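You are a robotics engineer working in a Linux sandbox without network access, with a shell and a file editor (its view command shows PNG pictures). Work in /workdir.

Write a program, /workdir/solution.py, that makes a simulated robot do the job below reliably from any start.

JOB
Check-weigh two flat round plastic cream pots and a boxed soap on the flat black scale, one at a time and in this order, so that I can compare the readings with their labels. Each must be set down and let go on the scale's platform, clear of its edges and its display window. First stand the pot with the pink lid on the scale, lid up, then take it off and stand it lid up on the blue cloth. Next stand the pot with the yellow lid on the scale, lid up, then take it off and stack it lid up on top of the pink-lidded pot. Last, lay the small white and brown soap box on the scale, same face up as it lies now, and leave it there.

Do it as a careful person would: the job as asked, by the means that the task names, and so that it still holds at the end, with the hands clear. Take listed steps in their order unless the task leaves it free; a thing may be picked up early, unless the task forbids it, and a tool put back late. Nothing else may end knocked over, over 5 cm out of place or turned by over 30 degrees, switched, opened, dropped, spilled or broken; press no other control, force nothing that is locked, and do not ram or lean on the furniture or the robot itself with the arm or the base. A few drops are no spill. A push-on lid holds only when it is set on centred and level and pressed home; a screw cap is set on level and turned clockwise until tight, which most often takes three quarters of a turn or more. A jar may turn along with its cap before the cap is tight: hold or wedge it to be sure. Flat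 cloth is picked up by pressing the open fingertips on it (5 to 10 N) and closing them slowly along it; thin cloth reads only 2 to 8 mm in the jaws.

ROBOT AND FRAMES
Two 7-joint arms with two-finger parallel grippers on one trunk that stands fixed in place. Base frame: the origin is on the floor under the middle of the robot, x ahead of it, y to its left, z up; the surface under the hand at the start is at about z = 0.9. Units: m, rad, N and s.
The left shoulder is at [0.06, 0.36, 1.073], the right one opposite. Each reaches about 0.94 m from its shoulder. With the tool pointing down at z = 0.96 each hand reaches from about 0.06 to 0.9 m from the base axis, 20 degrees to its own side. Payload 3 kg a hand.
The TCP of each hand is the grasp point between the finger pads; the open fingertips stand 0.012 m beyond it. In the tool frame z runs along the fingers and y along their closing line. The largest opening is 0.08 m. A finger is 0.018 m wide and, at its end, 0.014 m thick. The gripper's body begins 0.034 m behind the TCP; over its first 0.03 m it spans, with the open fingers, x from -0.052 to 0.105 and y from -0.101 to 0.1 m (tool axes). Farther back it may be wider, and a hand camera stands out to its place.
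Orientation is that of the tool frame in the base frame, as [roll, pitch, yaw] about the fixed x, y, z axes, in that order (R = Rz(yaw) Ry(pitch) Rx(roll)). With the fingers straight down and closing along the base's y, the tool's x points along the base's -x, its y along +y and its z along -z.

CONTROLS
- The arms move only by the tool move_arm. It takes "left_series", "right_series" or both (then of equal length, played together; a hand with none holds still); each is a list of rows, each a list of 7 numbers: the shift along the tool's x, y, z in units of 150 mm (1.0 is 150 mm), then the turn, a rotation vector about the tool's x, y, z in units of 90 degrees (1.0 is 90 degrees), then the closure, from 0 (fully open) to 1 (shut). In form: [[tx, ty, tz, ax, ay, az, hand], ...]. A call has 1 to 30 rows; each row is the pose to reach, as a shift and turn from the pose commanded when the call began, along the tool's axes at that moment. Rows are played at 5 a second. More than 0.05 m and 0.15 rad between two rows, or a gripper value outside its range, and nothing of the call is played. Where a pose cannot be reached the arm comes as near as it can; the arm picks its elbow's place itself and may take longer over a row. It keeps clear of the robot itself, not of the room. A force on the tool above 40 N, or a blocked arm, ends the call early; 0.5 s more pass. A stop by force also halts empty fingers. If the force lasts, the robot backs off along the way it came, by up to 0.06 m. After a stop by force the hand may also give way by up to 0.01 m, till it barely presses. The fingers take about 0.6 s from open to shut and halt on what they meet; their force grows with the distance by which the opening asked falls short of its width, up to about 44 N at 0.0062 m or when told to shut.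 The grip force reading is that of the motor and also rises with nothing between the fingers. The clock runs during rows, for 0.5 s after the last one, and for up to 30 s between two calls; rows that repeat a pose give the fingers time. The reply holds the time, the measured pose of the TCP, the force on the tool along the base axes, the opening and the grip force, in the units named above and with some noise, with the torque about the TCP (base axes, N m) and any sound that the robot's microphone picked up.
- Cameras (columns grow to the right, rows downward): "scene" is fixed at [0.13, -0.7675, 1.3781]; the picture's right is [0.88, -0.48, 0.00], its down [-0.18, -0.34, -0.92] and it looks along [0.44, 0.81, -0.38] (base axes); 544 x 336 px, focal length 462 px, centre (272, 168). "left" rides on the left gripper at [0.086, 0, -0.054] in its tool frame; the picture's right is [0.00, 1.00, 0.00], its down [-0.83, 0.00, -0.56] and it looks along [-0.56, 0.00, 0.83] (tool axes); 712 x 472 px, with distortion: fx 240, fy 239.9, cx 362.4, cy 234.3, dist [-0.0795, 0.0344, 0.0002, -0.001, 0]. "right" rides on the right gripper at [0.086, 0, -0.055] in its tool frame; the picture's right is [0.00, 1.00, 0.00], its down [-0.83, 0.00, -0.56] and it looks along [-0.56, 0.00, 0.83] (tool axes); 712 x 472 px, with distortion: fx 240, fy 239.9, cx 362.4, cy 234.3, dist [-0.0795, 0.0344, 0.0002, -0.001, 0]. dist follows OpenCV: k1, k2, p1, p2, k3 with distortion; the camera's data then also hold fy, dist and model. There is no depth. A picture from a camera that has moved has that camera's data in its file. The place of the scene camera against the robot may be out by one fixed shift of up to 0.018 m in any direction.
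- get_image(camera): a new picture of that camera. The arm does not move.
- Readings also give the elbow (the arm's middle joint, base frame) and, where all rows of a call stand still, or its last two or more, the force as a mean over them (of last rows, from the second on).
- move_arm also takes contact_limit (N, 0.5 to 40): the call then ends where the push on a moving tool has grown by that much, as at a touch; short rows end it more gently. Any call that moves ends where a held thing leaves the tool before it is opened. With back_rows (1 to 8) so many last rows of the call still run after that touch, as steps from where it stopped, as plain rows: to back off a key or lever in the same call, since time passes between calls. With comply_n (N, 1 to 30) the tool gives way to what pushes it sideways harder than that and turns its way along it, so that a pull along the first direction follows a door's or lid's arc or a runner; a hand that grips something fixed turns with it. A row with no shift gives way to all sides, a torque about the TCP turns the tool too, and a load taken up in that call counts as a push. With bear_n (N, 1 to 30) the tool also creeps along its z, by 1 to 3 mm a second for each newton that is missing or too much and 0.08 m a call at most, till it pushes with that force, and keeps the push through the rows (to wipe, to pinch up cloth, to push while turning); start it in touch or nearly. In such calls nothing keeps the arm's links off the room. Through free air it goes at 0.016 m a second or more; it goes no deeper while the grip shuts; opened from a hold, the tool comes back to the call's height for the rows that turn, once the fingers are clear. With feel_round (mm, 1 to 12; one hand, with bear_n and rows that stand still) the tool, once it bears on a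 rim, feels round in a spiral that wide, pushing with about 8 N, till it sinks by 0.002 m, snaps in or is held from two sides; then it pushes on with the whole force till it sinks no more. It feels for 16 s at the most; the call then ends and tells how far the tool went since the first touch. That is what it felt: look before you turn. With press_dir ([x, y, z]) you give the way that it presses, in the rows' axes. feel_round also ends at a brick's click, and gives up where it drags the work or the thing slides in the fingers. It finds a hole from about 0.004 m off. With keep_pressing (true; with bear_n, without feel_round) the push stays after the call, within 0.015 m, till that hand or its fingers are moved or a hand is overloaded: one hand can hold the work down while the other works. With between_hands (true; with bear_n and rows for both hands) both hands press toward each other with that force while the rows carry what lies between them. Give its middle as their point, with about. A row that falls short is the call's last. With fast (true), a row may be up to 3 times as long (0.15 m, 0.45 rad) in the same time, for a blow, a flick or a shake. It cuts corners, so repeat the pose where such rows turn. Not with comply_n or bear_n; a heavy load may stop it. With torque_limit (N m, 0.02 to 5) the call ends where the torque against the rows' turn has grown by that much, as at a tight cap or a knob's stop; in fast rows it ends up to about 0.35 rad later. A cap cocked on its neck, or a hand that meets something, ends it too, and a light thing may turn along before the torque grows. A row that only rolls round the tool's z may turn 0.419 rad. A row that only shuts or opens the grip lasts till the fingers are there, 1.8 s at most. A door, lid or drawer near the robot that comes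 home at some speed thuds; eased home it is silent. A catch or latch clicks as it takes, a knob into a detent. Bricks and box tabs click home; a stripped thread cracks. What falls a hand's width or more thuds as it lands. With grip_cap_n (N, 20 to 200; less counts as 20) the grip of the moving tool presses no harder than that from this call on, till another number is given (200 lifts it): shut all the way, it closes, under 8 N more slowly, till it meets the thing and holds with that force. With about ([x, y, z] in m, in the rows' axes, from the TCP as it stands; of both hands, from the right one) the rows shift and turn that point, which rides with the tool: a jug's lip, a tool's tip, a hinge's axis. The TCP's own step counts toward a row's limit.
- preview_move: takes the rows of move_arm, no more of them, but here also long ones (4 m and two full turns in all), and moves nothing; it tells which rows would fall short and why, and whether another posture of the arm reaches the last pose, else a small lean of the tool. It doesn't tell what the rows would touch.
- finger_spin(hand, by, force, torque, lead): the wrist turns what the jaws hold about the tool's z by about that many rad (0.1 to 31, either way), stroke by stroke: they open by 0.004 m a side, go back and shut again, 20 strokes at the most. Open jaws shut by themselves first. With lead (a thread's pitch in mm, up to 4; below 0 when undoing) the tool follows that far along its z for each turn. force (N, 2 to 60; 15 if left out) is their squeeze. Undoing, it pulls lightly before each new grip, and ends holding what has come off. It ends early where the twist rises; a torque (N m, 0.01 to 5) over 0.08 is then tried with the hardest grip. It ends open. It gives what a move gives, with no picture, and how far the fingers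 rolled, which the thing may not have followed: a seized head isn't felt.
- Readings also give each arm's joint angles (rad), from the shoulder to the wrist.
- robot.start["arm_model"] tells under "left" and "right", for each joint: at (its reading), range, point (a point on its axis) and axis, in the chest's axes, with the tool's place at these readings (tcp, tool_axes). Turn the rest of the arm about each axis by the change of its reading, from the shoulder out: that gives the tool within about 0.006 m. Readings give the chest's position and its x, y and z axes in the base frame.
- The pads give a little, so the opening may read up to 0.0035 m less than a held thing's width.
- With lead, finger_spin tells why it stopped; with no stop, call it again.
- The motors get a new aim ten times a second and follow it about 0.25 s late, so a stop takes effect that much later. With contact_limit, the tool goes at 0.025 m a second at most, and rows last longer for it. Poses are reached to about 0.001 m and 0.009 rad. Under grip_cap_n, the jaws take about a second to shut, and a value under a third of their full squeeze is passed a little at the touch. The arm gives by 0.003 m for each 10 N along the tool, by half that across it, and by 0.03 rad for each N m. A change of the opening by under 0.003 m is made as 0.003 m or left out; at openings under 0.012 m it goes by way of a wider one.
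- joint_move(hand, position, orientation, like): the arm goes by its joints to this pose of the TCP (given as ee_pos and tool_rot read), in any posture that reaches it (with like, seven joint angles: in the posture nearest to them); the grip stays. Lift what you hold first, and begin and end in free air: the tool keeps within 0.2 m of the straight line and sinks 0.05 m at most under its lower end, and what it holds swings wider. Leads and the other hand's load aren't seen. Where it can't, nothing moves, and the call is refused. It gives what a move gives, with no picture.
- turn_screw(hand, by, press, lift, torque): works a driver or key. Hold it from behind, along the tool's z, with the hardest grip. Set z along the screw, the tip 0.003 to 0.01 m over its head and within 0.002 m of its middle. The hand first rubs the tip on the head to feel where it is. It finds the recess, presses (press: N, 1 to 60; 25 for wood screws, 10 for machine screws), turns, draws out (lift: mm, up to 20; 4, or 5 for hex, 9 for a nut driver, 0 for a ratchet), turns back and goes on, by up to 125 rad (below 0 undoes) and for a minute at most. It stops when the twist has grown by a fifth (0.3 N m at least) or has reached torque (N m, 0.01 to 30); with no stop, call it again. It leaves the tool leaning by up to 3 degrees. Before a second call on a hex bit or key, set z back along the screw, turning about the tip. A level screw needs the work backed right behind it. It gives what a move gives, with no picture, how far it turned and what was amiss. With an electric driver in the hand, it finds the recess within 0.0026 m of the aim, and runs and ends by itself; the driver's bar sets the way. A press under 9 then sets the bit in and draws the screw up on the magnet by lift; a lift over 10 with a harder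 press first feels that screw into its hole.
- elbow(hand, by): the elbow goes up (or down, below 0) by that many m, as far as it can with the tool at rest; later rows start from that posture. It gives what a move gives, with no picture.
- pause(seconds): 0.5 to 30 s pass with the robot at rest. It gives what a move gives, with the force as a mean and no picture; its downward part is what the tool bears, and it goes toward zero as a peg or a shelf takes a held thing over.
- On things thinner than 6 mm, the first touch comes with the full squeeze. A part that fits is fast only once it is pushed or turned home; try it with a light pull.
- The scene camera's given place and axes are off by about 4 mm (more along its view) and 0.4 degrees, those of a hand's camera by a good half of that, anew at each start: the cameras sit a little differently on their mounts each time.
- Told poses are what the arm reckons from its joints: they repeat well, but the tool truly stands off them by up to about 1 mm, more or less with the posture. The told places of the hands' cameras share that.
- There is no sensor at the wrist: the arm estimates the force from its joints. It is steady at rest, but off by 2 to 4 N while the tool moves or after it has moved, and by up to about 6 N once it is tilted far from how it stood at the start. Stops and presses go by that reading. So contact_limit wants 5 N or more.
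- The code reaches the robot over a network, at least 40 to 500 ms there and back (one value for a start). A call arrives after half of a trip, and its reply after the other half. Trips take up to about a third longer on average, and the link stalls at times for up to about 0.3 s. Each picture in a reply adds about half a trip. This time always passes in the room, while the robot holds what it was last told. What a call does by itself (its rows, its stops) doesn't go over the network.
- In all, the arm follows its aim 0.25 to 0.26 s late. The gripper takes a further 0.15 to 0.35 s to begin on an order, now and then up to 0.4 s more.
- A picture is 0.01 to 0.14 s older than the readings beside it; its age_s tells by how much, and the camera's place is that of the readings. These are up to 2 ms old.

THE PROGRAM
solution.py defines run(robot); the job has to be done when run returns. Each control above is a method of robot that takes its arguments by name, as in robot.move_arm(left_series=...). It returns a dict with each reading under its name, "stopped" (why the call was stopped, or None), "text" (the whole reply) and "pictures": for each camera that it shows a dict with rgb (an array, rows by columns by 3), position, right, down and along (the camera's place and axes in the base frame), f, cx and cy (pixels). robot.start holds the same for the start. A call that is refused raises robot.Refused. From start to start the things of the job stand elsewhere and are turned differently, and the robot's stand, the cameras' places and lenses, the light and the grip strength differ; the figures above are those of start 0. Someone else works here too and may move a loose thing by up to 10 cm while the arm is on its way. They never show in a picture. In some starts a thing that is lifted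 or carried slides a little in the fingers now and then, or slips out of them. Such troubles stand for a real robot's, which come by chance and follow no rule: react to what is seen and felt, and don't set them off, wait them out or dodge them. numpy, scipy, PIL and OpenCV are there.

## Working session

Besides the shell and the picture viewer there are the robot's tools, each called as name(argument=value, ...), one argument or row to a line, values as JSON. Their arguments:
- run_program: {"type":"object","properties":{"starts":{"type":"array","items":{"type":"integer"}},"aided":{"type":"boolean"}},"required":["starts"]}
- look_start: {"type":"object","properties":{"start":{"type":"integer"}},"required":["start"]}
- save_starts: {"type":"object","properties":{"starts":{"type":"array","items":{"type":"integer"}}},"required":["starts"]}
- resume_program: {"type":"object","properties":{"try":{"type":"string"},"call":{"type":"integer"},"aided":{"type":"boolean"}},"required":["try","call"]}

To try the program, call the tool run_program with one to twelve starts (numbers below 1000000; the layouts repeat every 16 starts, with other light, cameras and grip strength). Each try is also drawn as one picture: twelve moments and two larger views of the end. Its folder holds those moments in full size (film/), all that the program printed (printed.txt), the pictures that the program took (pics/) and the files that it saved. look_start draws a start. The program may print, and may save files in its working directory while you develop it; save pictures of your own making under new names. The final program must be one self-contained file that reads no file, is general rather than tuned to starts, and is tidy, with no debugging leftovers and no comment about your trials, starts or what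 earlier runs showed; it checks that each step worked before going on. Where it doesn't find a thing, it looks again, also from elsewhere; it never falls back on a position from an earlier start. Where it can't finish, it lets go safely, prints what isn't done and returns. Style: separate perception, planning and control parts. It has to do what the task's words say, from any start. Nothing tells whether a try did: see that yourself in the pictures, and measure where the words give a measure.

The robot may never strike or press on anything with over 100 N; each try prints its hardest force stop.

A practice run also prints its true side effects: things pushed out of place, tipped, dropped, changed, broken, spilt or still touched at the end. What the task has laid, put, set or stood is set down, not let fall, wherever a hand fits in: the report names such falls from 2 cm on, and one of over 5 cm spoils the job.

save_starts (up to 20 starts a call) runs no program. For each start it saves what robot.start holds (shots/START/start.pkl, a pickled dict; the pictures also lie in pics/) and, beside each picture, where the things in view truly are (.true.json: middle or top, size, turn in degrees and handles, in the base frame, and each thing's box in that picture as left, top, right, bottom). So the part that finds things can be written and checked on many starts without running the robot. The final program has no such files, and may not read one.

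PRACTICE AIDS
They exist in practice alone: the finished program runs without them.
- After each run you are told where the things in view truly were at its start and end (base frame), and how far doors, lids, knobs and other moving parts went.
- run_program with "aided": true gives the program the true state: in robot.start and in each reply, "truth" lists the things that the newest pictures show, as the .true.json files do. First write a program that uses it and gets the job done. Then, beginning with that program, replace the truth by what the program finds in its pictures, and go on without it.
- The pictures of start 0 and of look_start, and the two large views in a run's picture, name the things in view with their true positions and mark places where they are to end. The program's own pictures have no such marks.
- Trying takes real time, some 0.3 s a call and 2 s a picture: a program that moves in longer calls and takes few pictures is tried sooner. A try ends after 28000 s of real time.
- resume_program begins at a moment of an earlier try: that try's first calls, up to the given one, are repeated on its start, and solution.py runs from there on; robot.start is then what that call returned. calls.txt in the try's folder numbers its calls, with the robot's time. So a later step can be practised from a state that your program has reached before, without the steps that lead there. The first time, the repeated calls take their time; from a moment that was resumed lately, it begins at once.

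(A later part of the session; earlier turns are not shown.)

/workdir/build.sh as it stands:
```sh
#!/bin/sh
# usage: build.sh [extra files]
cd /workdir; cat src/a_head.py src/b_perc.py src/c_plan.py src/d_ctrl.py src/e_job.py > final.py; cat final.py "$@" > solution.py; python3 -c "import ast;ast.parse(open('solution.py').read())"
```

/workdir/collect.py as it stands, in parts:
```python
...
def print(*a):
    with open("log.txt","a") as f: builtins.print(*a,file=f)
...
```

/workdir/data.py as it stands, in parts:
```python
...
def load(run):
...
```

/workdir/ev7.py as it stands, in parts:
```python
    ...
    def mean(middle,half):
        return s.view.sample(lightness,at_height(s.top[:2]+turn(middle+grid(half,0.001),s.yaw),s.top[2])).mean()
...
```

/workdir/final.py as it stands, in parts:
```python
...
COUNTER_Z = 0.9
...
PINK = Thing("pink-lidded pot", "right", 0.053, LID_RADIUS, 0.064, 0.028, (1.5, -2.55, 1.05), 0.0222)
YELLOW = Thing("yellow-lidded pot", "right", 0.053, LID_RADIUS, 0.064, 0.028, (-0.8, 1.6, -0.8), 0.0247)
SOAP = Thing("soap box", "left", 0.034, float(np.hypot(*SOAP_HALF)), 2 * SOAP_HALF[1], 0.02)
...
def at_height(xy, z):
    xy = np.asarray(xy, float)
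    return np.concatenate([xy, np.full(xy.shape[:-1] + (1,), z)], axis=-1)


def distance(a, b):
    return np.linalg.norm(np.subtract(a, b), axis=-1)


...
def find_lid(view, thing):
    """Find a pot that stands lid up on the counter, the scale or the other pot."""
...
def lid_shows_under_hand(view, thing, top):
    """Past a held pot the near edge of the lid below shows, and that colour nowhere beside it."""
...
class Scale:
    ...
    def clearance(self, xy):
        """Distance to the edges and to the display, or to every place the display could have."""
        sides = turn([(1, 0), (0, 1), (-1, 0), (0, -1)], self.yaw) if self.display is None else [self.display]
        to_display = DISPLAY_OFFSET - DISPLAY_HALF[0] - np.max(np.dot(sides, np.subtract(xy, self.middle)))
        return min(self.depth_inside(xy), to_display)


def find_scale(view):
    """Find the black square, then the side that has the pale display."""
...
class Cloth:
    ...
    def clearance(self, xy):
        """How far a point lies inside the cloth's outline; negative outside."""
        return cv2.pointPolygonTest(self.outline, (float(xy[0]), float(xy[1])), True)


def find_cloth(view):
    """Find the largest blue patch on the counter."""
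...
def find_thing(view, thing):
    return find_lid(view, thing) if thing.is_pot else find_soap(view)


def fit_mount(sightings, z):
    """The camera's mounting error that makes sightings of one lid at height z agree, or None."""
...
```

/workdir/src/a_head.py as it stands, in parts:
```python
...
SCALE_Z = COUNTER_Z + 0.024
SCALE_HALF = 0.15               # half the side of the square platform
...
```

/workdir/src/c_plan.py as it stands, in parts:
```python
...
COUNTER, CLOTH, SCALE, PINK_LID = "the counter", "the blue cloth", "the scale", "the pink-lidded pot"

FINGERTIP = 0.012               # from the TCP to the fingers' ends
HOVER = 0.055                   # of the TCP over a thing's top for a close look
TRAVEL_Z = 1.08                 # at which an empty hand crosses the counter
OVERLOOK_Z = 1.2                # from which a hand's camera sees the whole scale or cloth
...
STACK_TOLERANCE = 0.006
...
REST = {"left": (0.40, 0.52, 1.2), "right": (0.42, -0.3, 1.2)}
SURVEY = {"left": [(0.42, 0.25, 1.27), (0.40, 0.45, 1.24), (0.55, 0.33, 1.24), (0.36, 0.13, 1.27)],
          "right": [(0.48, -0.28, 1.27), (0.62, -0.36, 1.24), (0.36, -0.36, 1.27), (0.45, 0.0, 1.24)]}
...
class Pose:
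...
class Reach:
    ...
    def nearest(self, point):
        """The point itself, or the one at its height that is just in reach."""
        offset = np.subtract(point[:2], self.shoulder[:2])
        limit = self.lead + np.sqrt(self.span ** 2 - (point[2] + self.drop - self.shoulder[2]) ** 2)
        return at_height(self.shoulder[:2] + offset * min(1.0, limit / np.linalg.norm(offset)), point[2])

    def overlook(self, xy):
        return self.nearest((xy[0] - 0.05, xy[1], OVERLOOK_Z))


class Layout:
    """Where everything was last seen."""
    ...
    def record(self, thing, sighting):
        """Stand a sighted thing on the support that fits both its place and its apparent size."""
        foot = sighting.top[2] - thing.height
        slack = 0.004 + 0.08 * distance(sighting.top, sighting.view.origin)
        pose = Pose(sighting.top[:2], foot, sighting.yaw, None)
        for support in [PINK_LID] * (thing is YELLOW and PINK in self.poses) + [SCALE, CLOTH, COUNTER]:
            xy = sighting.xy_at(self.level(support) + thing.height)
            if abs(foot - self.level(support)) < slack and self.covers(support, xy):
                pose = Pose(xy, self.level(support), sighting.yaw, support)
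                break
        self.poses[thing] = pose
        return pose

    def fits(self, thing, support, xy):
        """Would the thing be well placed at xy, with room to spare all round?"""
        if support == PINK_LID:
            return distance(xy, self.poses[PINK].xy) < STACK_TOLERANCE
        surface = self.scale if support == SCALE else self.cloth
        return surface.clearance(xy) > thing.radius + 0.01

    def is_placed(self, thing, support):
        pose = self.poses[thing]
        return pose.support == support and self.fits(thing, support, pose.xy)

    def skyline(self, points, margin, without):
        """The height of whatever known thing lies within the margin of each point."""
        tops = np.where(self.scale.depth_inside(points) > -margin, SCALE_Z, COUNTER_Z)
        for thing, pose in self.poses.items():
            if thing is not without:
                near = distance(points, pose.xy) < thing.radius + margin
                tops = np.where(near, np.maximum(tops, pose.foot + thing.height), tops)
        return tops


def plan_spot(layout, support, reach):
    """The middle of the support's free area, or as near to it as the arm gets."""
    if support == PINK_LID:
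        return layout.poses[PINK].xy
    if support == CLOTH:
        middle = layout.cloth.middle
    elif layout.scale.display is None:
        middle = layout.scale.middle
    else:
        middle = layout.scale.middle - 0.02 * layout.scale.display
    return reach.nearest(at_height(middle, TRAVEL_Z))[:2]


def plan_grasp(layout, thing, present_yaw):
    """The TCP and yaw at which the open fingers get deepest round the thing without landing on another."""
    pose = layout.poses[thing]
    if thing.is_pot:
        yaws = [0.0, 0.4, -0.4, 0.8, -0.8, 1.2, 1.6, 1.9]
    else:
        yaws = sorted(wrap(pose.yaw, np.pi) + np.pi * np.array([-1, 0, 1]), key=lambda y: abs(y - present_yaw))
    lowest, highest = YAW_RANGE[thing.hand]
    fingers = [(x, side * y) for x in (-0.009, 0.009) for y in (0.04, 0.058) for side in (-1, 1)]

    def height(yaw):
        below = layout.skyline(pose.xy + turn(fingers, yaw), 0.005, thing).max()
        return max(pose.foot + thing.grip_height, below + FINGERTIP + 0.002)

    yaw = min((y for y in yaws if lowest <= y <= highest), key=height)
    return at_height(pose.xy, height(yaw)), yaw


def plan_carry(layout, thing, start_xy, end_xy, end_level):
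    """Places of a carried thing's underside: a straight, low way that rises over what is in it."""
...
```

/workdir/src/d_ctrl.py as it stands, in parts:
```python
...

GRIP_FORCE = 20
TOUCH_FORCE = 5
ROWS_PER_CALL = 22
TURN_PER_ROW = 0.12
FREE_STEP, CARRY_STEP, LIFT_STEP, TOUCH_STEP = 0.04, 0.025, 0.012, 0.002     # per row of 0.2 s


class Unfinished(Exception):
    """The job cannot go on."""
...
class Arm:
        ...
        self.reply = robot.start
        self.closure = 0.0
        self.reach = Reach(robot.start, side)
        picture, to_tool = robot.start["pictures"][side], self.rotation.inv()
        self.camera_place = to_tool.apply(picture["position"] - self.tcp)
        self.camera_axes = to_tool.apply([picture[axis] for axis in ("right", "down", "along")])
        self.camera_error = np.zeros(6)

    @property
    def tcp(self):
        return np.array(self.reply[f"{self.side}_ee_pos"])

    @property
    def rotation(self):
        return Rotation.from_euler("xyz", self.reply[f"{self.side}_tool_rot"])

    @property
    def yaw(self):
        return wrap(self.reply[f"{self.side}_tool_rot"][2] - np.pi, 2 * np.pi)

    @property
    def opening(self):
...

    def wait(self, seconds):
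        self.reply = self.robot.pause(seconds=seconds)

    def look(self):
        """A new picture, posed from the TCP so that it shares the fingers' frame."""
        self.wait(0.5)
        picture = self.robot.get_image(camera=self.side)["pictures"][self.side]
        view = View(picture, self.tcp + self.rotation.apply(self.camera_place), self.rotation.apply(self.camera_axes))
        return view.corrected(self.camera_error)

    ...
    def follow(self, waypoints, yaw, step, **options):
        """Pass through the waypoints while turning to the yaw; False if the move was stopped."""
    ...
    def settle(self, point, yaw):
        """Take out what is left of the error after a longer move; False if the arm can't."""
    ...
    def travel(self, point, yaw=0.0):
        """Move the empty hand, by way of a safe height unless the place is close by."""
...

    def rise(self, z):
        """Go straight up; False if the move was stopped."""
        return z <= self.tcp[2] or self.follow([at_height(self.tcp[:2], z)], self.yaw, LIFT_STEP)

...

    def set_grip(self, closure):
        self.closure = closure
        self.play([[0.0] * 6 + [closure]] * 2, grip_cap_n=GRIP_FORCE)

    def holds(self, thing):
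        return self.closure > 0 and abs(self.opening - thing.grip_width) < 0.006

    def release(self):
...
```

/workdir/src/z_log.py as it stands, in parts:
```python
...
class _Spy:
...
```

View /workdir/runs/007_start23/film.png

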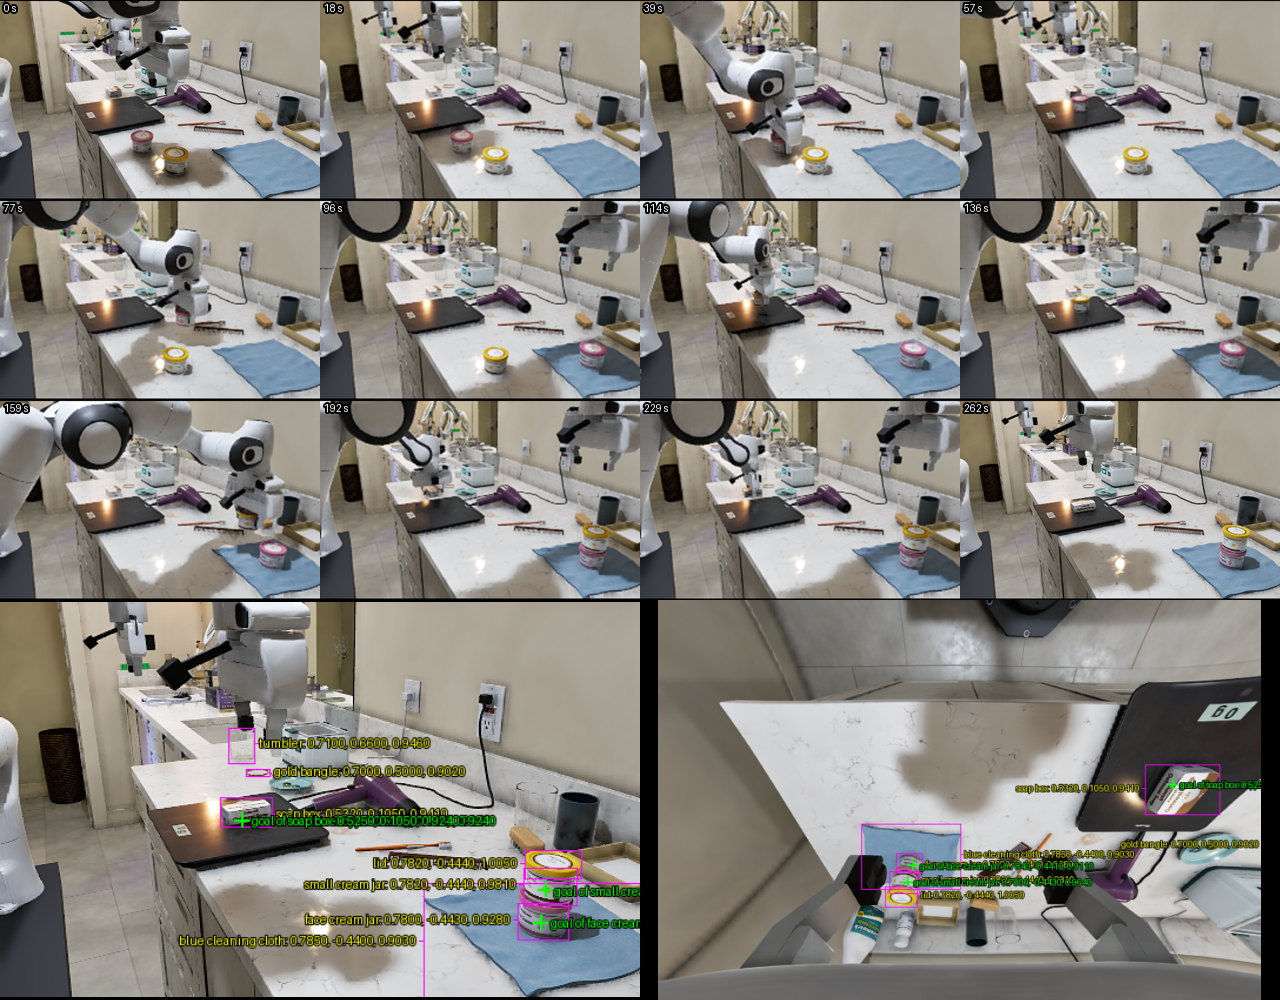

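```bash
cd /workdir; sed -n 108,130p runs/007_start23/calls.txt | cut -c1-160; cat > solution.py <<'E'
import numpy as np
def run(robot):
    r=robot.pause(seconds=0.5)
    print(r['left_ee_pos'],r['left_gripper_width'])
    for c in ('left','scene'):
        p=robot.get_image(camera=c)
        for t in p.get('truth',[]):
            if 'soap' in str(t.get('name','')): print(c,t)
E
```

```text
108 192.3 s move_arm
109 194.4 s move_arm
110 196.0 s move_arm
111 199.6 s move_arm
112 200.9 s move_arm
113 202.3 s move_arm
114 204.1 s pause
115 207.3 s move_arm
116 208.2 s move_arm
117 211.0 s move_arm
118 212.3 s move_arm
119 213.9 s move_arm
120 215.9 s move_arm
121 217.7 s move_arm
122 219.1 s pause
123 219.3 s get_image
124 222.1 s move_arm
125 223.4 s pause
126 223.7 s get_image
127 225.2 s move_arm
128 228.7 s move_arm
129 230.9 s move_arm
130 232.5 s move_arm
```

resume_program(
  try="007_start23",
  call=111,
  aided=true,
)

```text
start 23: the program ran to its end; ended at 202 s after 3 calls; force stops 0; side effects: guest soap is still touched; picture: runs/008_start23/film.png
truly, at the start (base frame, m): face cream jar middle [0.49, -0.2, 0.925], turned -90.0 degrees; bathroom scale pan top [0.525, 0.105, 0.924], turned -90.0 degrees; blue cleaning cloth middle [0.785, -0.44, 0.903], its own corners [[0.677, -0.308, 0.909], [0.652, -0.54, 0.903], [0.887, -0.562, 0.905], [0.91, -0.335, 0.904]], 100% lying open; small cream jar middle [0.53, -0.34, 0.925], turned -90.0 degrees; soap box middle [0.578, 0.391, 0.917], turned 90.0 degrees; lid middle [0.53, -0.34, 0.948], turned -90.0 degrees; bathroom scale middle [0.507, 0.105, 0.912], turned -90.0 degrees; lid middle [0.49, -0.2, 0.948], turned -90.0 degrees; dryer switch middle [0.783, 0.11, 0.957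], slid to -0.0 (shut 0.0, open 0.012); hair dryer middle [0.776, 0.065, 0.931], turned -90.0 degrees; sapphire ring middle [0.738, 0.313, 0.906], turned -50.0 degrees; ring dish middle [0.73, 0.33, 0.909], turned -90.0 degrees; gold band ring middle [0.725, 0.344, 0.906], turned -50.0 degrees; comb middle [0.79, -0.195, 0.902], turned -38.0 degrees; orange toothbrush middle [0.766, -0.126, 0.904], turned 65.0 degrees; dryer cord middle [0.944, 0.139, 0.929]
truly, at the end (base frame, m): face cream jar middle [0.78, -0.443, 0.928], turned -90.0 degrees; bathroom scale pan top [0.525, 0.105, 0.924], turned -90.0 degrees; blue cleaning cloth middle [0.785, -0.44, 0.903], its own corners [[0.677, -0.308, 0.909], [0.652, -0.54, 0.903], [0.887, -0.562, 0.905], [0.91, -0.335, 0.904]], 100% lying open; small cream jar middle [0.782, -0.444, 0.981], turned -90.0 degrees; soap box middle [0.522, 0.105, 0.941], turned 178.0 degrees; bathroom scale middle [0.507, 0.105, 0.912], turned -90.0 degrees; lid middle [0.782, -0.444, 1.005], turned -90.0 degrees; lid middle [0.78, -0.443, 0.952], turned -90.0 degrees; hair dryer middle [0.776, 0.065, 0.931], turned -90.0 degrees; ring dish middle [0.73, 0.33, 0.909], turned -90.0 degrees; gold band ring middle [0.725, 0.344, 0.906], turned -50.0 degrees; orange toothbrush middle [0.766, -0.126, 0.904], turned 65.0 degrees; spray bottle trigger middle [1.07, -0.599, 1.125], turned to -0.0 degrees (shut 0.0, open 20.0); top dressing drawer middle [0.609, 0.424, 0.768], slid to 0.0 (shut 0.0, open 0.42); sponge middle [0.925, -0.625, 0.916]; comb middle [0.79, -0.195, 0.902], turned -38.0 degrees
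truly, parts that move: dryer switch slides from 0 (shut) to 12 (open) mm: -0 at the start, -0 to -0 on the way, -0 at the end; top dressing drawer slides from 0 (shut) to 420 (open) mm: 0 at the start, 0 to 0 on the way, 0 at the end; cleaner start key slides from 0 (shut) to 2 (open) mm: -0 at the start, -0 to -0 on the way, -0 at the end; cleaner lid turns from 0 (shut) to 100 (open) degrees: -0 at the start, -0 to -0 on the way, -0 at the end; spray bottle trigger turns from 0 (shut) to 20 (open) degrees: -0 at the start, -0 to -0 on the way, -0 at the end
[0.5293, 0.1046, 0.9667] 0.0614
left {'name': 'soap box', 'centre': [0.522, 0.105, 0.941], 'size': [0.092, 0.062, 0.034], 'yaw': 178.0, 'tilt': 0, 'foot_top_z': [0.924, 0.958]}
scene {'name': 'soap box', 'centre': [0.522, 0.105, 0.941], 'size': [0.092, 0.062, 0.034], 'yaw': 178.0, 'tilt': 0, 'foot_top_z': [0.924, 0.958]}
```

```bash
cd /workdir; cat > scan.py <<'E'
import re,sys,glob,numpy as np
def scan(d):
    L=open(d+'/log.txt').read().split('\n')
    last={};out=[];held=None;gz=None;w0=0.08;t=0
    for i,l in enumerate(L):
        m=re.match(r'\s+seen (.+?) \[\s*(\S+)\s+(\S+?)\s*\] foot=(\S+) \(size (\S+)\) yaw=(\S+) (.+) score=(\S+)',l)
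        if m:
            n=m[1];xy=np.array([float(m[2]),float(m[3])])
            if n in last and np.linalg.norm(xy-last[n])>0.011: out.append('t=%s %s jumped %s'%(t,n,((xy-last[n])*1000).round()))
            if m[7]=='None': out.append('t=%s %s on None'%(t,n))
            last[n]=xy; continue
        m=re.match(r'(\S+) (left|right) n=(\d+) (touch)? \[(\S+), (\S+), (\S+)\] yaw=(\S+) F=\[.*?\] w=(\S+)(.*)',l)
        if m:
            t=m[1];p=np.array([float(m[k]) for k in (5,6,7)]);w=float(m[9])
            if m[2]!=globals().get('hand'): w0=0.08
            globals()['hand']=m[2]
            if w<0.075 and w0>0.075:
                held=min(last,key=lambda n:np.linalg.norm(last[n]-p[:2])+(0.005 if 'pink' in n else 0))
            if w>0.075 and w0<0.075 and held:
                last[held]=p[:2]
                gh=0.02 if 'soap' in held else 0.028
                dz=min((p[2]-gh-z for z in (0.9,0.9035,0.924,0.9565)),key=lambda v:abs(v-0.005))
                if abs(dz)>0.003: out.append('t=%s %s released %.0f mm off'%(t,held,dz*1000))
                held=None
            if w<0.05: out.append('t=%s empty %s'%(t,w))
            if m[10].strip() and not m[4]: out.append('t=%s %s'%(t,m[10][:100]))
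            w0=w
    return out
for d in sorted(sum((glob.glob(a) for a in sys.argv[1:]),[])):
    pr=[l for l in open(d+'/printed.txt').read().split('\n') if l and not l.startswith('Done')]
    print(d,scan(d),pr)
E
python3 scan.py 'runs/006*' 'runs/007*'
```

```text
runs/006_start0 ['t=79.1 pink-lidded pot released 4 mm off'] []
runs/006_start11 ['t=79.5 pink-lidded pot released 3 mm off'] []
runs/006_start3 ['t=88.4 pink-lidded pot released 3 mm off', 't=119.4 yellow-lidded pot released 9 mm off'] []
runs/007_start16 ['t=125.6 yellow-lidded pot released 9 mm off'] []
runs/007_start17 ['t=83.5 pink-lidded pot released 3 mm off', 't=187.4 soap box released -11 mm off'] []
runs/007_start18 [] []
runs/007_start19 ['t=83.0 pink-lidded pot released 3 mm off'] []
runs/007_start20 [] []
runs/007_start21 ['t=91.5 pink-lidded pot released 4 mm off'] []
runs/007_start22 ['t=78.8 pink-lidded pot released 3 mm off'] []
runs/007_start23 ['t=90.3 pink-lidded pot released 3 mm off'] ['The soap box did not get to the scale in the fingers; looking again.']
runs/007_start24 ['t=89.4 pink-lidded pot released 3 mm off', 't=119.9 yellow-lidded pot released 6 mm off'] []
runs/007_start25 ['t=84.4 pink-lidded pot released 3 mm off'] []
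runs/007_start26 ['t=95.6 pink-lidded pot released 5 mm off'] []
runs/007_start27 ['t=82.2 pink-lidded pot released 3 mm off'] []
```

```bash
cd /workdir; cat > scan2.py <<'E'
import re,sys,glob,json,numpy as np
def truth(n):
    out={}
    for f in glob.glob('shots/%d/pics/*.true.json'%(n%16)):
        j=json.load(open(f))
        for t in (j if isinstance(j,list) else j.get('things',j.get('truth',[]))):
            out[t['name']]=t.get('centre',t.get('top'))
    return out
for d in sorted(sum((glob.glob(a) for a in sys.argv[1:]),[])):
    n=int(d.split('start')[1]);T=truth(n);first={}
    for l in open(d+'/log.txt'):
        m=re.match(r'\s+seen (.+?) \[\s*(\S+)\s+(\S+?)\s*\]',l)
        if m and m[1] not in first: first[m[1]]=np.array([float(m[2]),float(m[3])])
    print(d,[(k[:4],((first[k]-T[v][:2])*1000).round().tolist() if v in T and k in first else None) for k,v in (('pink-lidded pot','face cream jar'),('yellow-lidded pot','small cream jar'),('soap box','soap box'))])
E
python3 scan2.py 'runs/006*' 'runs/007*'; sed -n '/left n=1[0-9] touch/,+8p' runs/007_start17/log.txt | cut -c1-140
```

```text
runs/006_start0 [('pink', [-0.0, -1.0]), ('yell', [-0.0, -1.0]), ('soap', [-1.0, 4.0])]
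runs/006_start11 [('pink', [1.0, 1.0]), ('yell', [0.0, 0.0]), ('soap', [-5.0, -2.0])]
runs/006_start3 [('pink', [-4.0, 1.0]), ('yell', [-5.0, 2.0]), ('soap', [-1.0, -1.0])]
runs/007_start16 [('pink', [-3.0, -4.0]), ('yell', [-4.0, -3.0]), ('soap', [-1.0, -3.0])]
runs/007_start17 [('pink', [-2.0, 2.0]), ('yell', [-2.0, 2.0]), ('soap', [-4.0, 1.0])]
runs/007_start18 [('pink', [1.0, 1.0]), ('yell', [-1.0, 1.0]), ('soap', [-0.0, -1.0])]
runs/007_start19 [('pink', [0.0, -0.0]), ('yell', [-1.0, 1.0]), ('soap', [-2.0, 0.0])]
runs/007_start20 [('pink', [-0.0, -1.0]), ('yell', [-1.0, 1.0]), ('soap', [-0.0, -3.0])]
runs/007_start21 [('pink', [-0.0, 1.0]), ('yell', [0.0, 1.0]), ('soap', [-0.0, -1.0])]
runs/007_start22 [('pink', [-6.0, -0.0]), ('yell', [-6.0, 1.0]), ('soap', [-1.0, 2.0])]
runs/007_start23 [('pink', [-5.0, 0.0]), ('yell', [-6.0, 1.0]), ('soap', [1.0, 2.0])]
runs/007_start24 [('pink', [0.0, -1.0]), ('yell', [-0.0, 0.0]), ('soap', [-0.0, -4.0])]
runs/007_start25 [('pink', [0.0, 3.0]), ('yell', [1.0, 3.0]), ('soap', [-1.0, -1.0])]
runs/007_start26 [('pink', [2.0, -6.0]), ('yell', [1.0, -5.0]), ('soap', [3.0, 2.0])]
runs/007_start27 [('pink', [-5.0, -1.0]), ('yell', [-5.0, -2.0]), ('soap', [1.0, -0.0])]
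173.9 left n=14 touch [0.4947, 0.3207, 0.9202] yaw=1.142 F=[-0.9, 2.0, 0.3] w=0.0799  
175.9 left n=2  [0.4946, 0.3206, 0.9203] yaw=1.142 F=[-1.3, 2.4, 0.3] w=0.0612  
178.1 left n=4  [0.4942, 0.3206, 0.9664] yaw=1.142 F=[0.3, 1.1, -2.7] w=0.0612  
181.2 left n=10  [0.4769, 0.1048, 0.966] yaw=0.004 F=[-0.2, 3.8, 0.4] w=0.0608  
182.0 left n=1  [0.4766, 0.106, 0.9661] yaw=-0.007 F=[0.3, 1.7, -0.4] w=0.0608  
183.2 left n=19 touch [0.4765, 0.106, 0.9659] yaw=-0.006 F=[-0.6, 1.2, -0.8] w=0.0608 stopped in row 3 (left hand): the force on the tool ch
184.4 left n=19 touch [0.4765, 0.1061, 0.9659] yaw=-0.004 F=[-1.7, 2.3, -0.6] w=0.0608 stopped in row 2 (left hand): the force on the tool c
187.4 left n=2  [0.4766, 0.106, 0.966] yaw=-0.004 F=[-1.5, 0.8, -2.4] w=0.0797  
189.2 left n=6  [0.476, 0.1065, 1.0354] yaw=-0.004 F=[-1.0, -0.3, -1.2] w=0.0797  
```

```bash
cd /workdir; cat data.py; python3 - <<'E'
import re,glob,numpy as np
rows={}
for d in sorted(glob.glob('runs/00[67]*')):
    z=None;prev=None
    L=open(d+'/log.txt').read().split('\n')
    for i,l in enumerate(L):
        m=re.match(r'(\S+) (left|right) n=(\d+) (touch)? \[(\S+), (\S+), (\S+)\] yaw=(\S+) F=\[.*?\] w=(\S+)(.*)',l)
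        if m:
            z=float(m[7])
            if m[4] and m[10].strip():
                n=re.match(r'(\S+) (left|right) n=(\d+) (touch)? \[(\S+), (\S+), (\S+)\]',L[i+1])
                if n and n[4]: print(d,m[1],'touch at',z,'then',n[7], 'w',m[9])
                elif float(m[9])>0.075: print(d,m[1],'open touch',z)
        m=re.match(r'\s+seen (.+?) \[\s*(\S+)\s+(\S+?)\s*\] foot=(\S+) \(size (\S+)\) yaw=(\S+) (.+) score=(\S+)',l)
        if m: rows.setdefault((m[1],m[7],round(z*10)/10),[]).append((float(m[5])-float(m[4]),float(m[8])))
for k,v in sorted(rows.items()):
    v=np.array(v);print(k,len(v),'dz mm %.1f..%.1f mean %.1f'%(v[:,0].min()*1e3,v[:,0].max()*1e3,v[:,0].mean()*1e3),'score %.2f..%.2f'%(v[:,1].min(),v[:,1].max()))
E
```

```text
import pickle,glob,cv2,numpy as np,os
def load(run):
    log=pickle.load(open(run+'/log.pkl','rb'))
    fs=[f for f in sorted(glob.glob(run+'/pics/*.png')) if '/000_' not in f]
    assert len(fs)==len(log),(run,len(fs),len(log))
    for e,f in zip(log,fs):
        e['file']=f; e['run']=run
        e['T']={}
        for t in e['truth']:
            if t['name']=='lid': continue
            e['T'][t['name']]=t
    return log
def pic(e):
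    p=dict(e['pic']); p['rgb']=cv2.imread(e['file'])[...,::-1].copy(); return p
def runs(): return sorted(glob.glob('runs/00[34]_*'),key=lambda r:int(r.split('start')[1]))
from scipy.spatial.transform import Rotation as _R
_pic=pic
_m={}
def pic(e):
    p=_pic(e); key=(e['run'],e['cam'])
    if key not in _m:
        f=[x for x in load(e['run']) if x['cam']==e['cam']][0]; R=_R.from_euler('xyz',f['rot']).inv()
        _m[key]={k:R.apply(np.array(f['pic'][k])-(f['tcp'] if k=='position' else 0)) for k in('position','right','down','along')}
    R=_R.from_euler('xyz',e['rot'])
    for k,v in _m[key].items(): p[k]=R.apply(v)+(e['tcp'] if k=='position' else 0)
    return p
def view(e):
    import final
    p=pic(e) if 'file' in e else e
    return final.View(p,np.array(p['position'],float),np.array([p[k] for k in('right','down','along')],float))
runs/006_start0 166.1 open touch 0.9216
runs/006_start3 114.9 touch at 0.9613 then 0.9613 w 0.0634
runs/007_start16 121.0 touch at 0.9612 then 0.961 w 0.0633
runs/007_start17 183.2 touch at 0.9659 then 0.9659 w 0.0608
runs/007_start23 200.9 touch at 0.9666 then 0.9665 w 0.0614
runs/007_start23 211.0 touch at 0.9423 then 0.9423 w 0.0614
runs/007_start24 82.8 touch at 0.949 then 0.9321 w 0.0629
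runs/007_start24 103.5 open touch 0.9304
runs/007_start27 31.5 touch at 0.9747 then 0.9586 w 0.0801
runs/007_start27 33.1 touch at 0.9586 then 0.9277 w 0.0801
runs/007_start27 76.4 touch at 0.9477 then 0.9319 w 0.0629
('pink-lidded pot', 'the blue cloth', 1.0) 15 dz mm -1.2..3.2 mean 1.4 score 1.10..1.12
('pink-lidded pot', 'the blue cloth', 1.2) 60 dz mm 1.1..9.1 mean 5.8 score 1.13..1.15
('pink-lidded pot', 'the counter', 1.0) 15 dz mm -3.1..1.8 mean -0.5 score 1.17..1.18
('pink-lidded pot', 'the counter', 1.2) 15 dz mm -6.3..2.4 mean -1.2 score 1.13..1.15
('pink-lidded pot', 'the counter', 1.3) 15 dz mm -6.9..4.0 mean -1.5 score 1.11..1.17
('pink-lidded pot', 'the scale', 1.0) 15 dz mm -0.3..3.9 mean 1.9 score 1.17..1.18
('pink-lidded pot', 'the scale', 1.2) 30 dz mm 8.9..17.6 mean 12.4 score 0.86..1.15
('soap box', 'the counter', 1.0) 16 dz mm -12.2..4.1 mean -5.0 score 0.79..0.94
('soap box', 'the counter', 1.2) 1 dz mm -16.7..-16.7 mean -16.7 score 0.96..0.96
('soap box', 'the counter', 1.3) 15 dz mm -32.7..-8.9 mean -20.7 score 0.91..0.97
('soap box', 'the scale', 1.2) 30 dz mm -15.9..5.3 mean -5.8 score 0.90..0.95
('yellow-lidded pot', 'the counter', 1.0) 15 dz mm -2.3..2.4 mean -0.6 score 1.07..1.17
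('yellow-lidded pot', 'the counter', 1.3) 15 dz mm -13.4..-4.4 mean -9.9 score 1.11..1.17
('yellow-lidded pot', 'the pink-lidded pot', 1.2) 60 dz mm -6.6..-0.3 mean -4.6 score 0.97..1.14
('yellow-lidded pot', 'the scale', 1.0) 15 dz mm -1.0..3.2 mean 0.3 score 1.11..1.18
('yellow-lidded pot', 'the scale', 1.2) 30 dz mm -2.0..5.4 mean 1.1 score 1.04..1.14
```

```bash
cd /workdir; cp -r src src_v1; python3 - <<'E'
import re
p='src/d_ctrl.py';s=open(p).read()
s=s.replace('''GRIP_FORCE = 20
TOUCH_FORCE = 5
ROWS_PER_CALL = 22
TURN_PER_ROW = 0.12
FREE_STEP, CARRY_STEP, LIFT_STEP, TOUCH_STEP = 0.04, 0.025, 0.012, 0.002     # per row of 0.2 s
''','''GRIP_FORCE = 20                 # N
LIGHT_TOUCH, FIRM_TOUCH = 5, 8  # N
ROWS_PER_CALL = 22
TURN_PER_ROW = 0.12

# Way covered in one row of 0.2 s.
FREE_STEP = 0.04
CARRY_STEP = 0.025
LIFT_STEP = 0.012
REACH_STEP = 0.004
TOUCH_STEP = 0.002
''')
old=s[s.index('    def rise(self, z):'):s.index('    def set_grip')]
new='''    def rest(self):
        if distance(self.tcp, REST[self.side]) > 0.02:
            self.travel(REST[self.side])

    def rise(self, z):
        """Go straight up; False if the move was stopped."""
        return z <= self.tcp[2] or self.follow([at_height(self.tcp[:2], z)], self.yaw, LIFT_STEP)

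    def lower(self, point, yaw, step, expected_z=-np.inf):
        """Go down to the point or to a touch; True at a touch.

        The force reading wanders, so a touch above expected_z counts only once a firmer push gets no lower.
        """
        before, limit = np.inf, LIGHT_TOUCH
        for _ in range(6):
            if self.follow([point], yaw, step, contact_limit=limit):
                return False
            if self.tcp[2] < expected_z + 0.003 or before - self.tcp[2] < 0.001:
                break
            before, limit = self.tcp[2], FIRM_TOUCH
        return True

'''
s=s.replace(old,new)
open(p,'w').write(s)

p='src/c_plan.py';s=open(p).read()
s=s.replace('slack = 0.004 + 0.08 * distance','slack = 0.004 + 0.1 * distance')
s=s.replace('''        for support in [PINK_LID] * (thing is YELLOW and PINK in self.poses) + [SCALE, CLOTH, COUNTER]:
''','''        supports = [SCALE, CLOTH, COUNTER]
        if thing is YELLOW and PINK in self.poses:
            supports.insert(0, PINK_LID)
        for support in supports:
''')
old=s[s.index('    def fits(self, thing'):s.index('    def skyline')]
new='''    def is_placed(self, thing, support):
        """Does the thing stand well on the support, with room to spare all round?"""
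        pose = self.poses[thing]
        if pose.support != support:
            return False
        if support == PINK_LID:
            return distance(pose.xy, self.poses[PINK].xy) < STACK_TOLERANCE
        surface = self.scale if support == SCALE else self.cloth
        return surface.clearance(pose.xy) > thing.radius + 0.01

'''
s=s.replace(old,new)
open(p,'w').write(s)
E
cat > src/e_job.py <<'E'
# ======================================================================================
# The job: look, move, check, and try again where a step did not work
# ======================================================================================

ATTEMPTS = 5
READING_TIME = 3.0              # seconds for which each reading is left on show


@dataclass
class Load:
    """A thing in the fingers, and how it was taken."""
    thing: Thing
    arm: Arm
    origin: Pose
    grip_height: float
    grip_yaw: float


class Job:
    def __init__(self, robot):
        self.arms = {side: Arm(robot, side) for side in ("left", "right")}
        self.layout = Layout()
        self.load = None

    def steps(self):
        return [
            ("find the scale, the cloth and the pots", self.prepare),
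            ("weigh the pink-lidded pot", lambda: self.weigh(PINK)),
            ("stand the pink-lidded pot on the blue cloth", lambda: self.bring(PINK, CLOTH)),
            ("weigh the yellow-lidded pot", lambda: self.weigh(YELLOW)),
            ("stack the yellow-lidded pot on the pink-lidded one", lambda: self.bring(YELLOW, PINK_LID)),
            ("lay the soap box on the scale", lambda: self.weigh(SOAP)),
            ("check the stack once more", lambda: self.ensure(YELLOW, PINK_LID)),
        ]

    # ---- looking

    def search(self, side, find, name, near=None):
        """Look from one place after another, with the other arm out of the way, till `find` sees something."""
        arm = self.arms[side]
        self.arms["left" if side == "right" else "right"].rest()
        for spot in plan_search(side, arm.reach, near):
            arm.travel(spot)
            found = find(arm.look())
            if found:
                return found
        raise Unfinished(f"the {name} is nowhere to be seen the right way up")

    def locate(self, thing):
        """Find a thing from above, first around the place where it was last seen."""
        last = self.layout.poses.get(thing)
        sighting = self.search(thing.hand, lambda view: find_thing(view, thing), thing.name, last and last.xy)
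        self.layout.record(thing, sighting)
        return sighting

    def prepare(self):
        self.layout.scale = self.search("left", find_scale, "scale")
        self.layout.cloth = self.search("right", find_cloth, "blue cloth")
        self.locate(YELLOW)
        self.locate(PINK)
        self.true_up_camera(PINK)

    def true_up_camera(self, pot):
        """The open fingers barely clear a lid, so the camera's mount is measured on one from several sides."""
        arm = self.arms[pot.hand]
        for _ in range(3):
            sightings = [self.locate(pot)]
            for yaw in (0.8, -0.8, 0.0):
                arm.travel(plan_hover(self.layout, pot), yaw)
                sightings.append(find_lid(arm.look(), pot))
            error = fit_mount(sightings, self.layout.poses[pot].foot + pot.height) if all(sightings) else None
            if error is not None:
                arm.camera_error = error
                return
        print("The hand camera could not be trued up; going on with its told place.")

    def look_closely(self, thing, yaw):
        """Look from just over the thing, and from a little aside if glare hides it; True if seen."""
        arm, hover = self.arms[thing.hand], plan_hover(self.layout, thing)
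        for offset in ((0, 0, 0), (-0.025, 0, 0.07), (0, -0.025, 0.03)):
            arm.travel(arm.reach.nearest(hover + offset), yaw)
            sighting = find_thing(arm.look(), thing)
            if sighting:
                self.layout.record(thing, sighting)
                return True
        return False

    def is_in_place(self, thing, support):
        """Look from above at the thing and at what it should stand on."""
        sighting = self.locate(thing)
        if support == SCALE:
            self.layout.scale = find_scale(sighting.view) or self.layout.scale
        elif support == CLOTH:
            self.layout.cloth = find_cloth(sighting.view) or self.layout.cloth
        self.layout.record(thing, sighting)
        return self.layout.is_placed(thing, support)

    # ---- handling

    def line_up(self, thing):
        """Hover over the thing till a close look shows it where it was expected; gives the grasp."""
        arm = self.arms[thing.hand]
        if thing not in self.layout.poses:
            self.locate(thing)
        for _ in range(ATTEMPTS):
            aim, aim_yaw = plan_grasp(self.layout, thing, arm.yaw)
            if not self.look_closely(thing, aim_yaw):
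                self.locate(thing)
                continue
            grasp, yaw = plan_grasp(self.layout, thing, arm.yaw)
            if distance(grasp[:2], aim[:2]) < 0.012 and abs(yaw - aim_yaw) < 0.15:
                if not arm.settle(plan_hover(self.layout, thing), yaw):
                    raise Unfinished(f"the {thing.name} is out of reach")
                return grasp, yaw
        raise Unfinished(f"no steady close view of the {thing.name} was to be had")

    def take(self, thing):
        """Close the fingers on the thing; True if they hold it as planned."""
        arm = self.arms[thing.hand]
        grasp, yaw = self.line_up(thing)
        pose = self.layout.poses[thing]
        if arm.lower(grasp, yaw, REACH_STEP):
            arm.rise(arm.tcp[2] + 0.002)
        if arm.tcp[2] - FINGERTIP < pose.foot + thing.height - LEAST_OVERLAP:
            arm.set_grip(1.0)
            if arm.holds(thing):
                self.load = Load(thing, arm, pose, arm.tcp[2] - pose.foot, yaw)
                return True
            arm.release()
        arm.rise(plan_hover(self.layout, thing)[2])
        return False

    def is_held(self):
        self.load.arm.wait(1.0)
        return self.load.arm.holds(self.load.thing)

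    def carry(self, xy, level, yaw=0.0):
        """Lift the load and carry it to just over xy; False if it was lost or met something."""
        thing, arm = self.load.thing, self.load.arm
        way = plan_carry(self.layout, thing, arm.tcp[:2], xy, level) + (0, 0, self.load.grip_height)
        return (arm.rise(way[0, 2]) and arm.holds(thing)
                and arm.follow(way[1:], yaw, CARRY_STEP) and arm.holds(thing)
                and arm.settle(way[-1], yaw))

    def touch_down(self, xy, level):
        """Lower the load; True if it comes to rest. One that has slid in the fingers does so early."""
        resting_z = level + self.load.grip_height
        touched = self.load.arm.lower(at_height(xy, resting_z - 0.015), 0.0, TOUCH_STEP, resting_z)
        return touched and self.is_held()

    def let_go(self):
        """Open the fingers and draw them straight up off the load."""
        thing, arm = self.load.thing, self.load.arm
        self.layout.poses[thing] = Pose(arm.tcp[:2], arm.tcp[2] - self.load.grip_height, arm.yaw, None)
        arm.release()
        self.load = None
        arm.rise(plan_hover(self.layout, thing)[2])

    def abandon_carry(self):
        """Put the load back where it came from, or clear the hand if it has slipped out."""
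        arm, origin = self.load.arm, self.load.origin
        if self.is_held():
            self.carry(origin.xy, origin.foot, self.load.grip_yaw)
        if arm.is_empty:
            arm.rise(arm.tcp[2] + 0.03)
        else:
            arm.lower(at_height(arm.tcp[:2], COUNTER_Z + FINGERTIP), arm.yaw, TOUCH_STEP)
        self.let_go()

    def sight_base(self):
        """With the other pot in hand, look at the pink lid from beside it; True if seen well placed."""
        arm, expected = self.load.arm, self.layout.poses[PINK].xy
        for offset in ((0, 0.1), (-0.08, 0.12), (0.02, 0.18), (0, -0.1)):
            beside = arm.reach.nearest(at_height(expected + offset, TRAVEL_Z))
            if not self.carry(beside[:2], self.layout.level(PINK_LID)):
                return False
            sighting = find_lid(arm.look(), PINK)
            if sighting:
                self.layout.record(PINK, sighting)
                return self.layout.is_placed(PINK, CLOTH)
        return False

    def line_up_on_base(self):
        """Carry the load over the pink lid; True if the lid shows there or a second look agrees on its place."""
        for attempt in range(3):
            expected = self.layout.poses[PINK].xy
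            if not self.sight_base():
                return False
            xy, level = self.layout.poses[PINK].xy, self.layout.level(PINK_LID)
            if distance(xy, expected) < STACK_TOLERANCE:
                if not self.carry(xy, level):
                    return False
                if attempt > 0 or lid_shows_under_hand(self.load.arm.look(), PINK, at_height(xy, level)):
                    return True
        return False

    def deliver(self, support):
        """Carry the load to its spot on the support and lower it; True once it rests there."""
        if support == PINK_LID:
            return self.line_up_on_base() and self.touch_down(self.layout.poses[PINK].xy, self.layout.level(support))
        spot, level = plan_spot(self.layout, support, self.load.arm.reach), self.layout.level(support)
        return self.carry(spot, level) and self.touch_down(spot, level)

    # ---- steps

    def bring(self, thing, support):
        """Set the thing down on the support, let go of it and see that it is well placed."""
        for _ in range(ATTEMPTS):
            if support == PINK_LID and self.layout.poses[thing].support in (SCALE, CLOTH, COUNTER):
                self.ensure(PINK, CLOTH)
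            if not self.take(thing):
                print(f"No hold on the {thing.name}; looking again.")
            elif not self.deliver(support):
                print(f"The {thing.name} did not get to {support} in the fingers; looking again.")
                self.abandon_carry()
                self.locate(thing)
            else:
                self.let_go()
                if self.is_in_place(thing, support):
                    return
                print(f"The {thing.name} is not well placed on {support}; taking it again.")
        raise Unfinished(f"the {thing.name} could not be set on {support}")

    def ensure(self, thing, support):
        if not self.is_in_place(thing, support):
            print(f"The {thing.name} is no longer well placed on {support}; putting it back.")
            self.bring(thing, support)

    def weigh(self, thing):
        self.bring(thing, SCALE)
        self.arms[thing.hand].wait(READING_TIME)

    def withdraw(self):
        """Set down whatever is still held and take both hands clear."""
        if self.load:
            self.abandon_carry()
        for arm in self.arms.values():
            arm.rest()


def run(robot):
    job = Job(robot)
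    to_do = job.steps()
    try:
        while to_do:
            name, step = to_do[0]
            step()
            print(f"Done: {name}.")
            to_do.pop(0)
    except (Unfinished, robot.Refused) as trouble:
        print(f"Stopped: {trouble}. Not done: {'; '.join(name for name, _ in to_do)}.")
    finally:
        try:
            job.withdraw()
        except (Unfinished, robot.Refused) as trouble:
            print(f"The hands could not be taken clear: {trouble}.")
E
python3 - <<'E'
p='/workdir/src/c_plan.py';s=open(p).read()
s=s.replace('''FINGERTIP = 0.012               # from the TCP to the fingers' ends
''','''FINGERTIP = 0.012               # from the TCP to the fingers' ends
LEAST_OVERLAP = 0.006           # of the fingers' ends with a thing that they are to lift
''')
s=s.replace('''
    def overlook(self, xy):
        return self.nearest((xy[0] - 0.05, xy[1], OVERLOOK_Z))
''','')
old=s[s.index('def plan_spot'):s.index('def plan_grasp')]
new='''def plan_search(side, reach, near):
    """Places to look from: round the place where a thing is expected, if any, then all over that arm's side."""
    offsets = [] if near is None else [(-0.05, 0), (-0.11, -0.05), (0.03, -0.03)]
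    spots = [at_height(near + offset, OVERLOOK_Z) for offset in offsets] + SURVEY[side]
    return [reach.nearest(spot) for spot in spots]


def plan_hover(layout, thing):
    pose = layout.poses[thing]
    return at_height(pose.xy, pose.foot + thing.height + HOVER)


def plan_spot(layout, support, reach):
    """The middle of the cloth or of the scale's free area, or as near to it as the arm gets."""
    if support == CLOTH:
        middle = layout.cloth.middle
    elif layout.scale.display is None:
        middle = layout.scale.middle
    else:
        middle = layout.scale.middle - 0.02 * layout.scale.display
    return reach.nearest(at_height(middle, TRAVEL_Z))[:2]


'''
s=s.replace(old,new)
open(p,'w').write(s)
p='/workdir/src/d_ctrl.py';s=open(p).read()
s=s.replace('''    def wait(self, seconds):''','''    @property
    def is_empty(self):
        """Have the closing fingers met each other?"""
        return self.opening < 0.01

    def wait(self, seconds):''')
open(p,'w').write(s)
E
./build.sh src/z_log.py; awk 'length>120' final.py; python3 -m pyflakes final.py 2>&1 | head
```

```text
python3.13: No module named pyflakes
```

```bash
cd /workdir; cat > src/t_soap.py <<'E'

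def _truth(robot,cam,name):
    for t in robot.get_image(camera=cam).get('truth',[]):
        if t['name']==name: return '%s yaw %s tilt %s'%(t['centre'],t.get('yaw'),t.get('tilt'))
def _note(*a):
    print(*a)
    with open('log.txt','a') as o: print('##',*a,file=o)
def run(robot):
    robot=_Spy(robot)
    job=Job(robot)
    job.layout.scale=job.search("left",find_scale,"scale")
    job.layout.cloth=job.search("right",find_cloth,"cloth")
    k=int(robot.start['left_ee_pos'][0]*1e4)%3 if SET is None else SET
    sets=[[(0.004,0),(0.012,0),(0.022,0),(0.035,0),(0.045,0)],[(0.004,0.8),(0.015,0.5),(0.025,-0.8),(0.04,0.8),(0.02,0.25)],[(0.004,-1.5),(0.015,-1.5),(0.03,-1.5),(0.042,-1.2),(0.052,-1.5)]]
    for dy,yaw in sum(sets,[]):
        try:
            for _ in range(3):
                if job.take(SOAP): break
            job.carry(job.layout.scale.middle+(0.03,SCALE_HALF+dy),SCALE_Z,yaw)
            arm=job.load.arm
            arm.set_grip(0.0); arm.set_grip(1.0)
            _note('drop',dy,yaw,'w',arm.opening,_truth(robot,'left','soap box'))
            job.abandon_carry(); job.locate(SOAP)
            job.bring(SOAP,SCALE)
            _note('   ->',_truth(robot,'left','soap box'))
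        except Unfinished as e:
            _note('FAILED',e,_truth(robot,'left','soap box')); break
    job.withdraw()
SET=0
E
./build.sh src/z_log.py src/t_soap.py
```

```text
(no output)
```

run_program(
  starts=[2],
  aided=true,
)

```text
start 2: the program ran to its end; ended at 400 s after 237 calls; force stops 1, the hardest at 40 N; side effects: soap box was let fall 4 cm into its place; picture: runs/009_start2/film.png
truly, at the start (base frame, m): face cream jar middle [0.49, -0.2, 0.925], turned -90.0 degrees; bathroom scale pan top [0.525, 0.105, 0.924], turned -90.0 degrees; blue cleaning cloth middle [0.785, -0.44, 0.903], its own corners [[0.677, -0.308, 0.909], [0.652, -0.54, 0.903], [0.887, -0.562, 0.905], [0.91, -0.335, 0.904]], 100% lying open; small cream jar middle [0.53, -0.34, 0.925], turned -90.0 degrees; soap box middle [0.454, 0.358, 0.917], turned 0.0 degrees; lid middle [0.53, -0.34, 0.948], turned -90.0 degrees; lid middle [0.49, -0.2, 0.948], turned -90.0 degrees; bathroom scale middle [0.507, 0.105, 0.912], turned -90.0 degrees; dryer switch middle [0.783, 0.11, 0.957], slid to -0.0 (shut 0.0, open 0.012); comb middle [0.79, -0.195, 0.902], turned -38.0 degrees; orange toothbrush middle [0.766, -0.126, 0.904], turned 65.0 degrees; hair dryer middle [0.776, 0.065, 0.931], turned -90.0 degrees; sapphire ring middle [0.738, 0.313, 0.906], turned -50.0 degrees
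truly, at the end (base frame, m): face cream jar middle [0.49, -0.2, 0.925], turned -90.0 degrees; bathroom scale pan top [0.525, 0.105, 0.924], turned -90.0 degrees; blue cleaning cloth middle [0.785, -0.44, 0.903], its own corners [[0.677, -0.308, 0.909], [0.652, -0.54, 0.903], [0.887, -0.562, 0.905], [0.91, -0.335, 0.904]], 100% lying open; small cream jar middle [0.53, -0.34, 0.925], turned -90.0 degrees; soap box middle [0.515, 0.28, 0.934], turned 48.0 degrees; lid middle [0.53, -0.34, 0.948], turned -90.0 degrees; lid middle [0.49, -0.2, 0.948], turned -90.0 degrees; gold bangle middle [0.7, 0.5, 0.902], turned -50.0 degrees
truly, parts that move: dryer switch slides from 0 (shut) to 12 (open) mm: -0 at the start, -0 to -0 on the way, -0 at the end; top dressing drawer slides from 0 (shut) to 420 (open) mm: 0 at the start, 0 to 0 on the way, 0 at the end; cleaner start key slides from 0 (shut) to 2 (open) mm: -0 at the start, -0 to -0 on the way, -0 at the end; second dressing drawer slides from 0 (shut) to 420 (open) mm: 0 at the start, 0 to 0 on the way, 0 at the end
drop 0.004 0 w 0.0 [0.538, 0.283, 0.929] yaw 0.0 tilt 26
   -> [0.508, 0.102, 0.941] yaw 0.0 tilt 0
drop 0.012 0 w 0.0 [0.54, 0.29, 0.928] yaw 0.0 tilt 23
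   -> [0.515, 0.105, 0.941] yaw 3.0 tilt 0
drop 0.022 0 w 0.0 [0.539, 0.287, 0.917] yaw 1.0 tilt 0
   -> [0.529, 0.105, 0.941] yaw 0.0 tilt 0
drop 0.035 0 w 0.0 [0.539, 0.289, 0.917] yaw 0.0 tilt 0
   -> [0.53, 0.105, 0.941] yaw 0.0 tilt 0
drop 0.045 0 w 0.0 [0.538, 0.298, 0.917] yaw 0.0 tilt 0
   -> [0.529, 0.103, 0.941] yaw 0.0 tilt 0
drop 0.004 0.8 w 0.0 [0.529, 0.285, 0.935] yaw 45.0 tilt 12
FAILED the left arm was stopped on its way: stopped in row 13 (left hand): the force on the tool passed its limit at 40 N (the readings are from after the stop); the commanded pose is now the measured one [0.515, 0.28, 0.934] yaw 48.0 tilt 19
```

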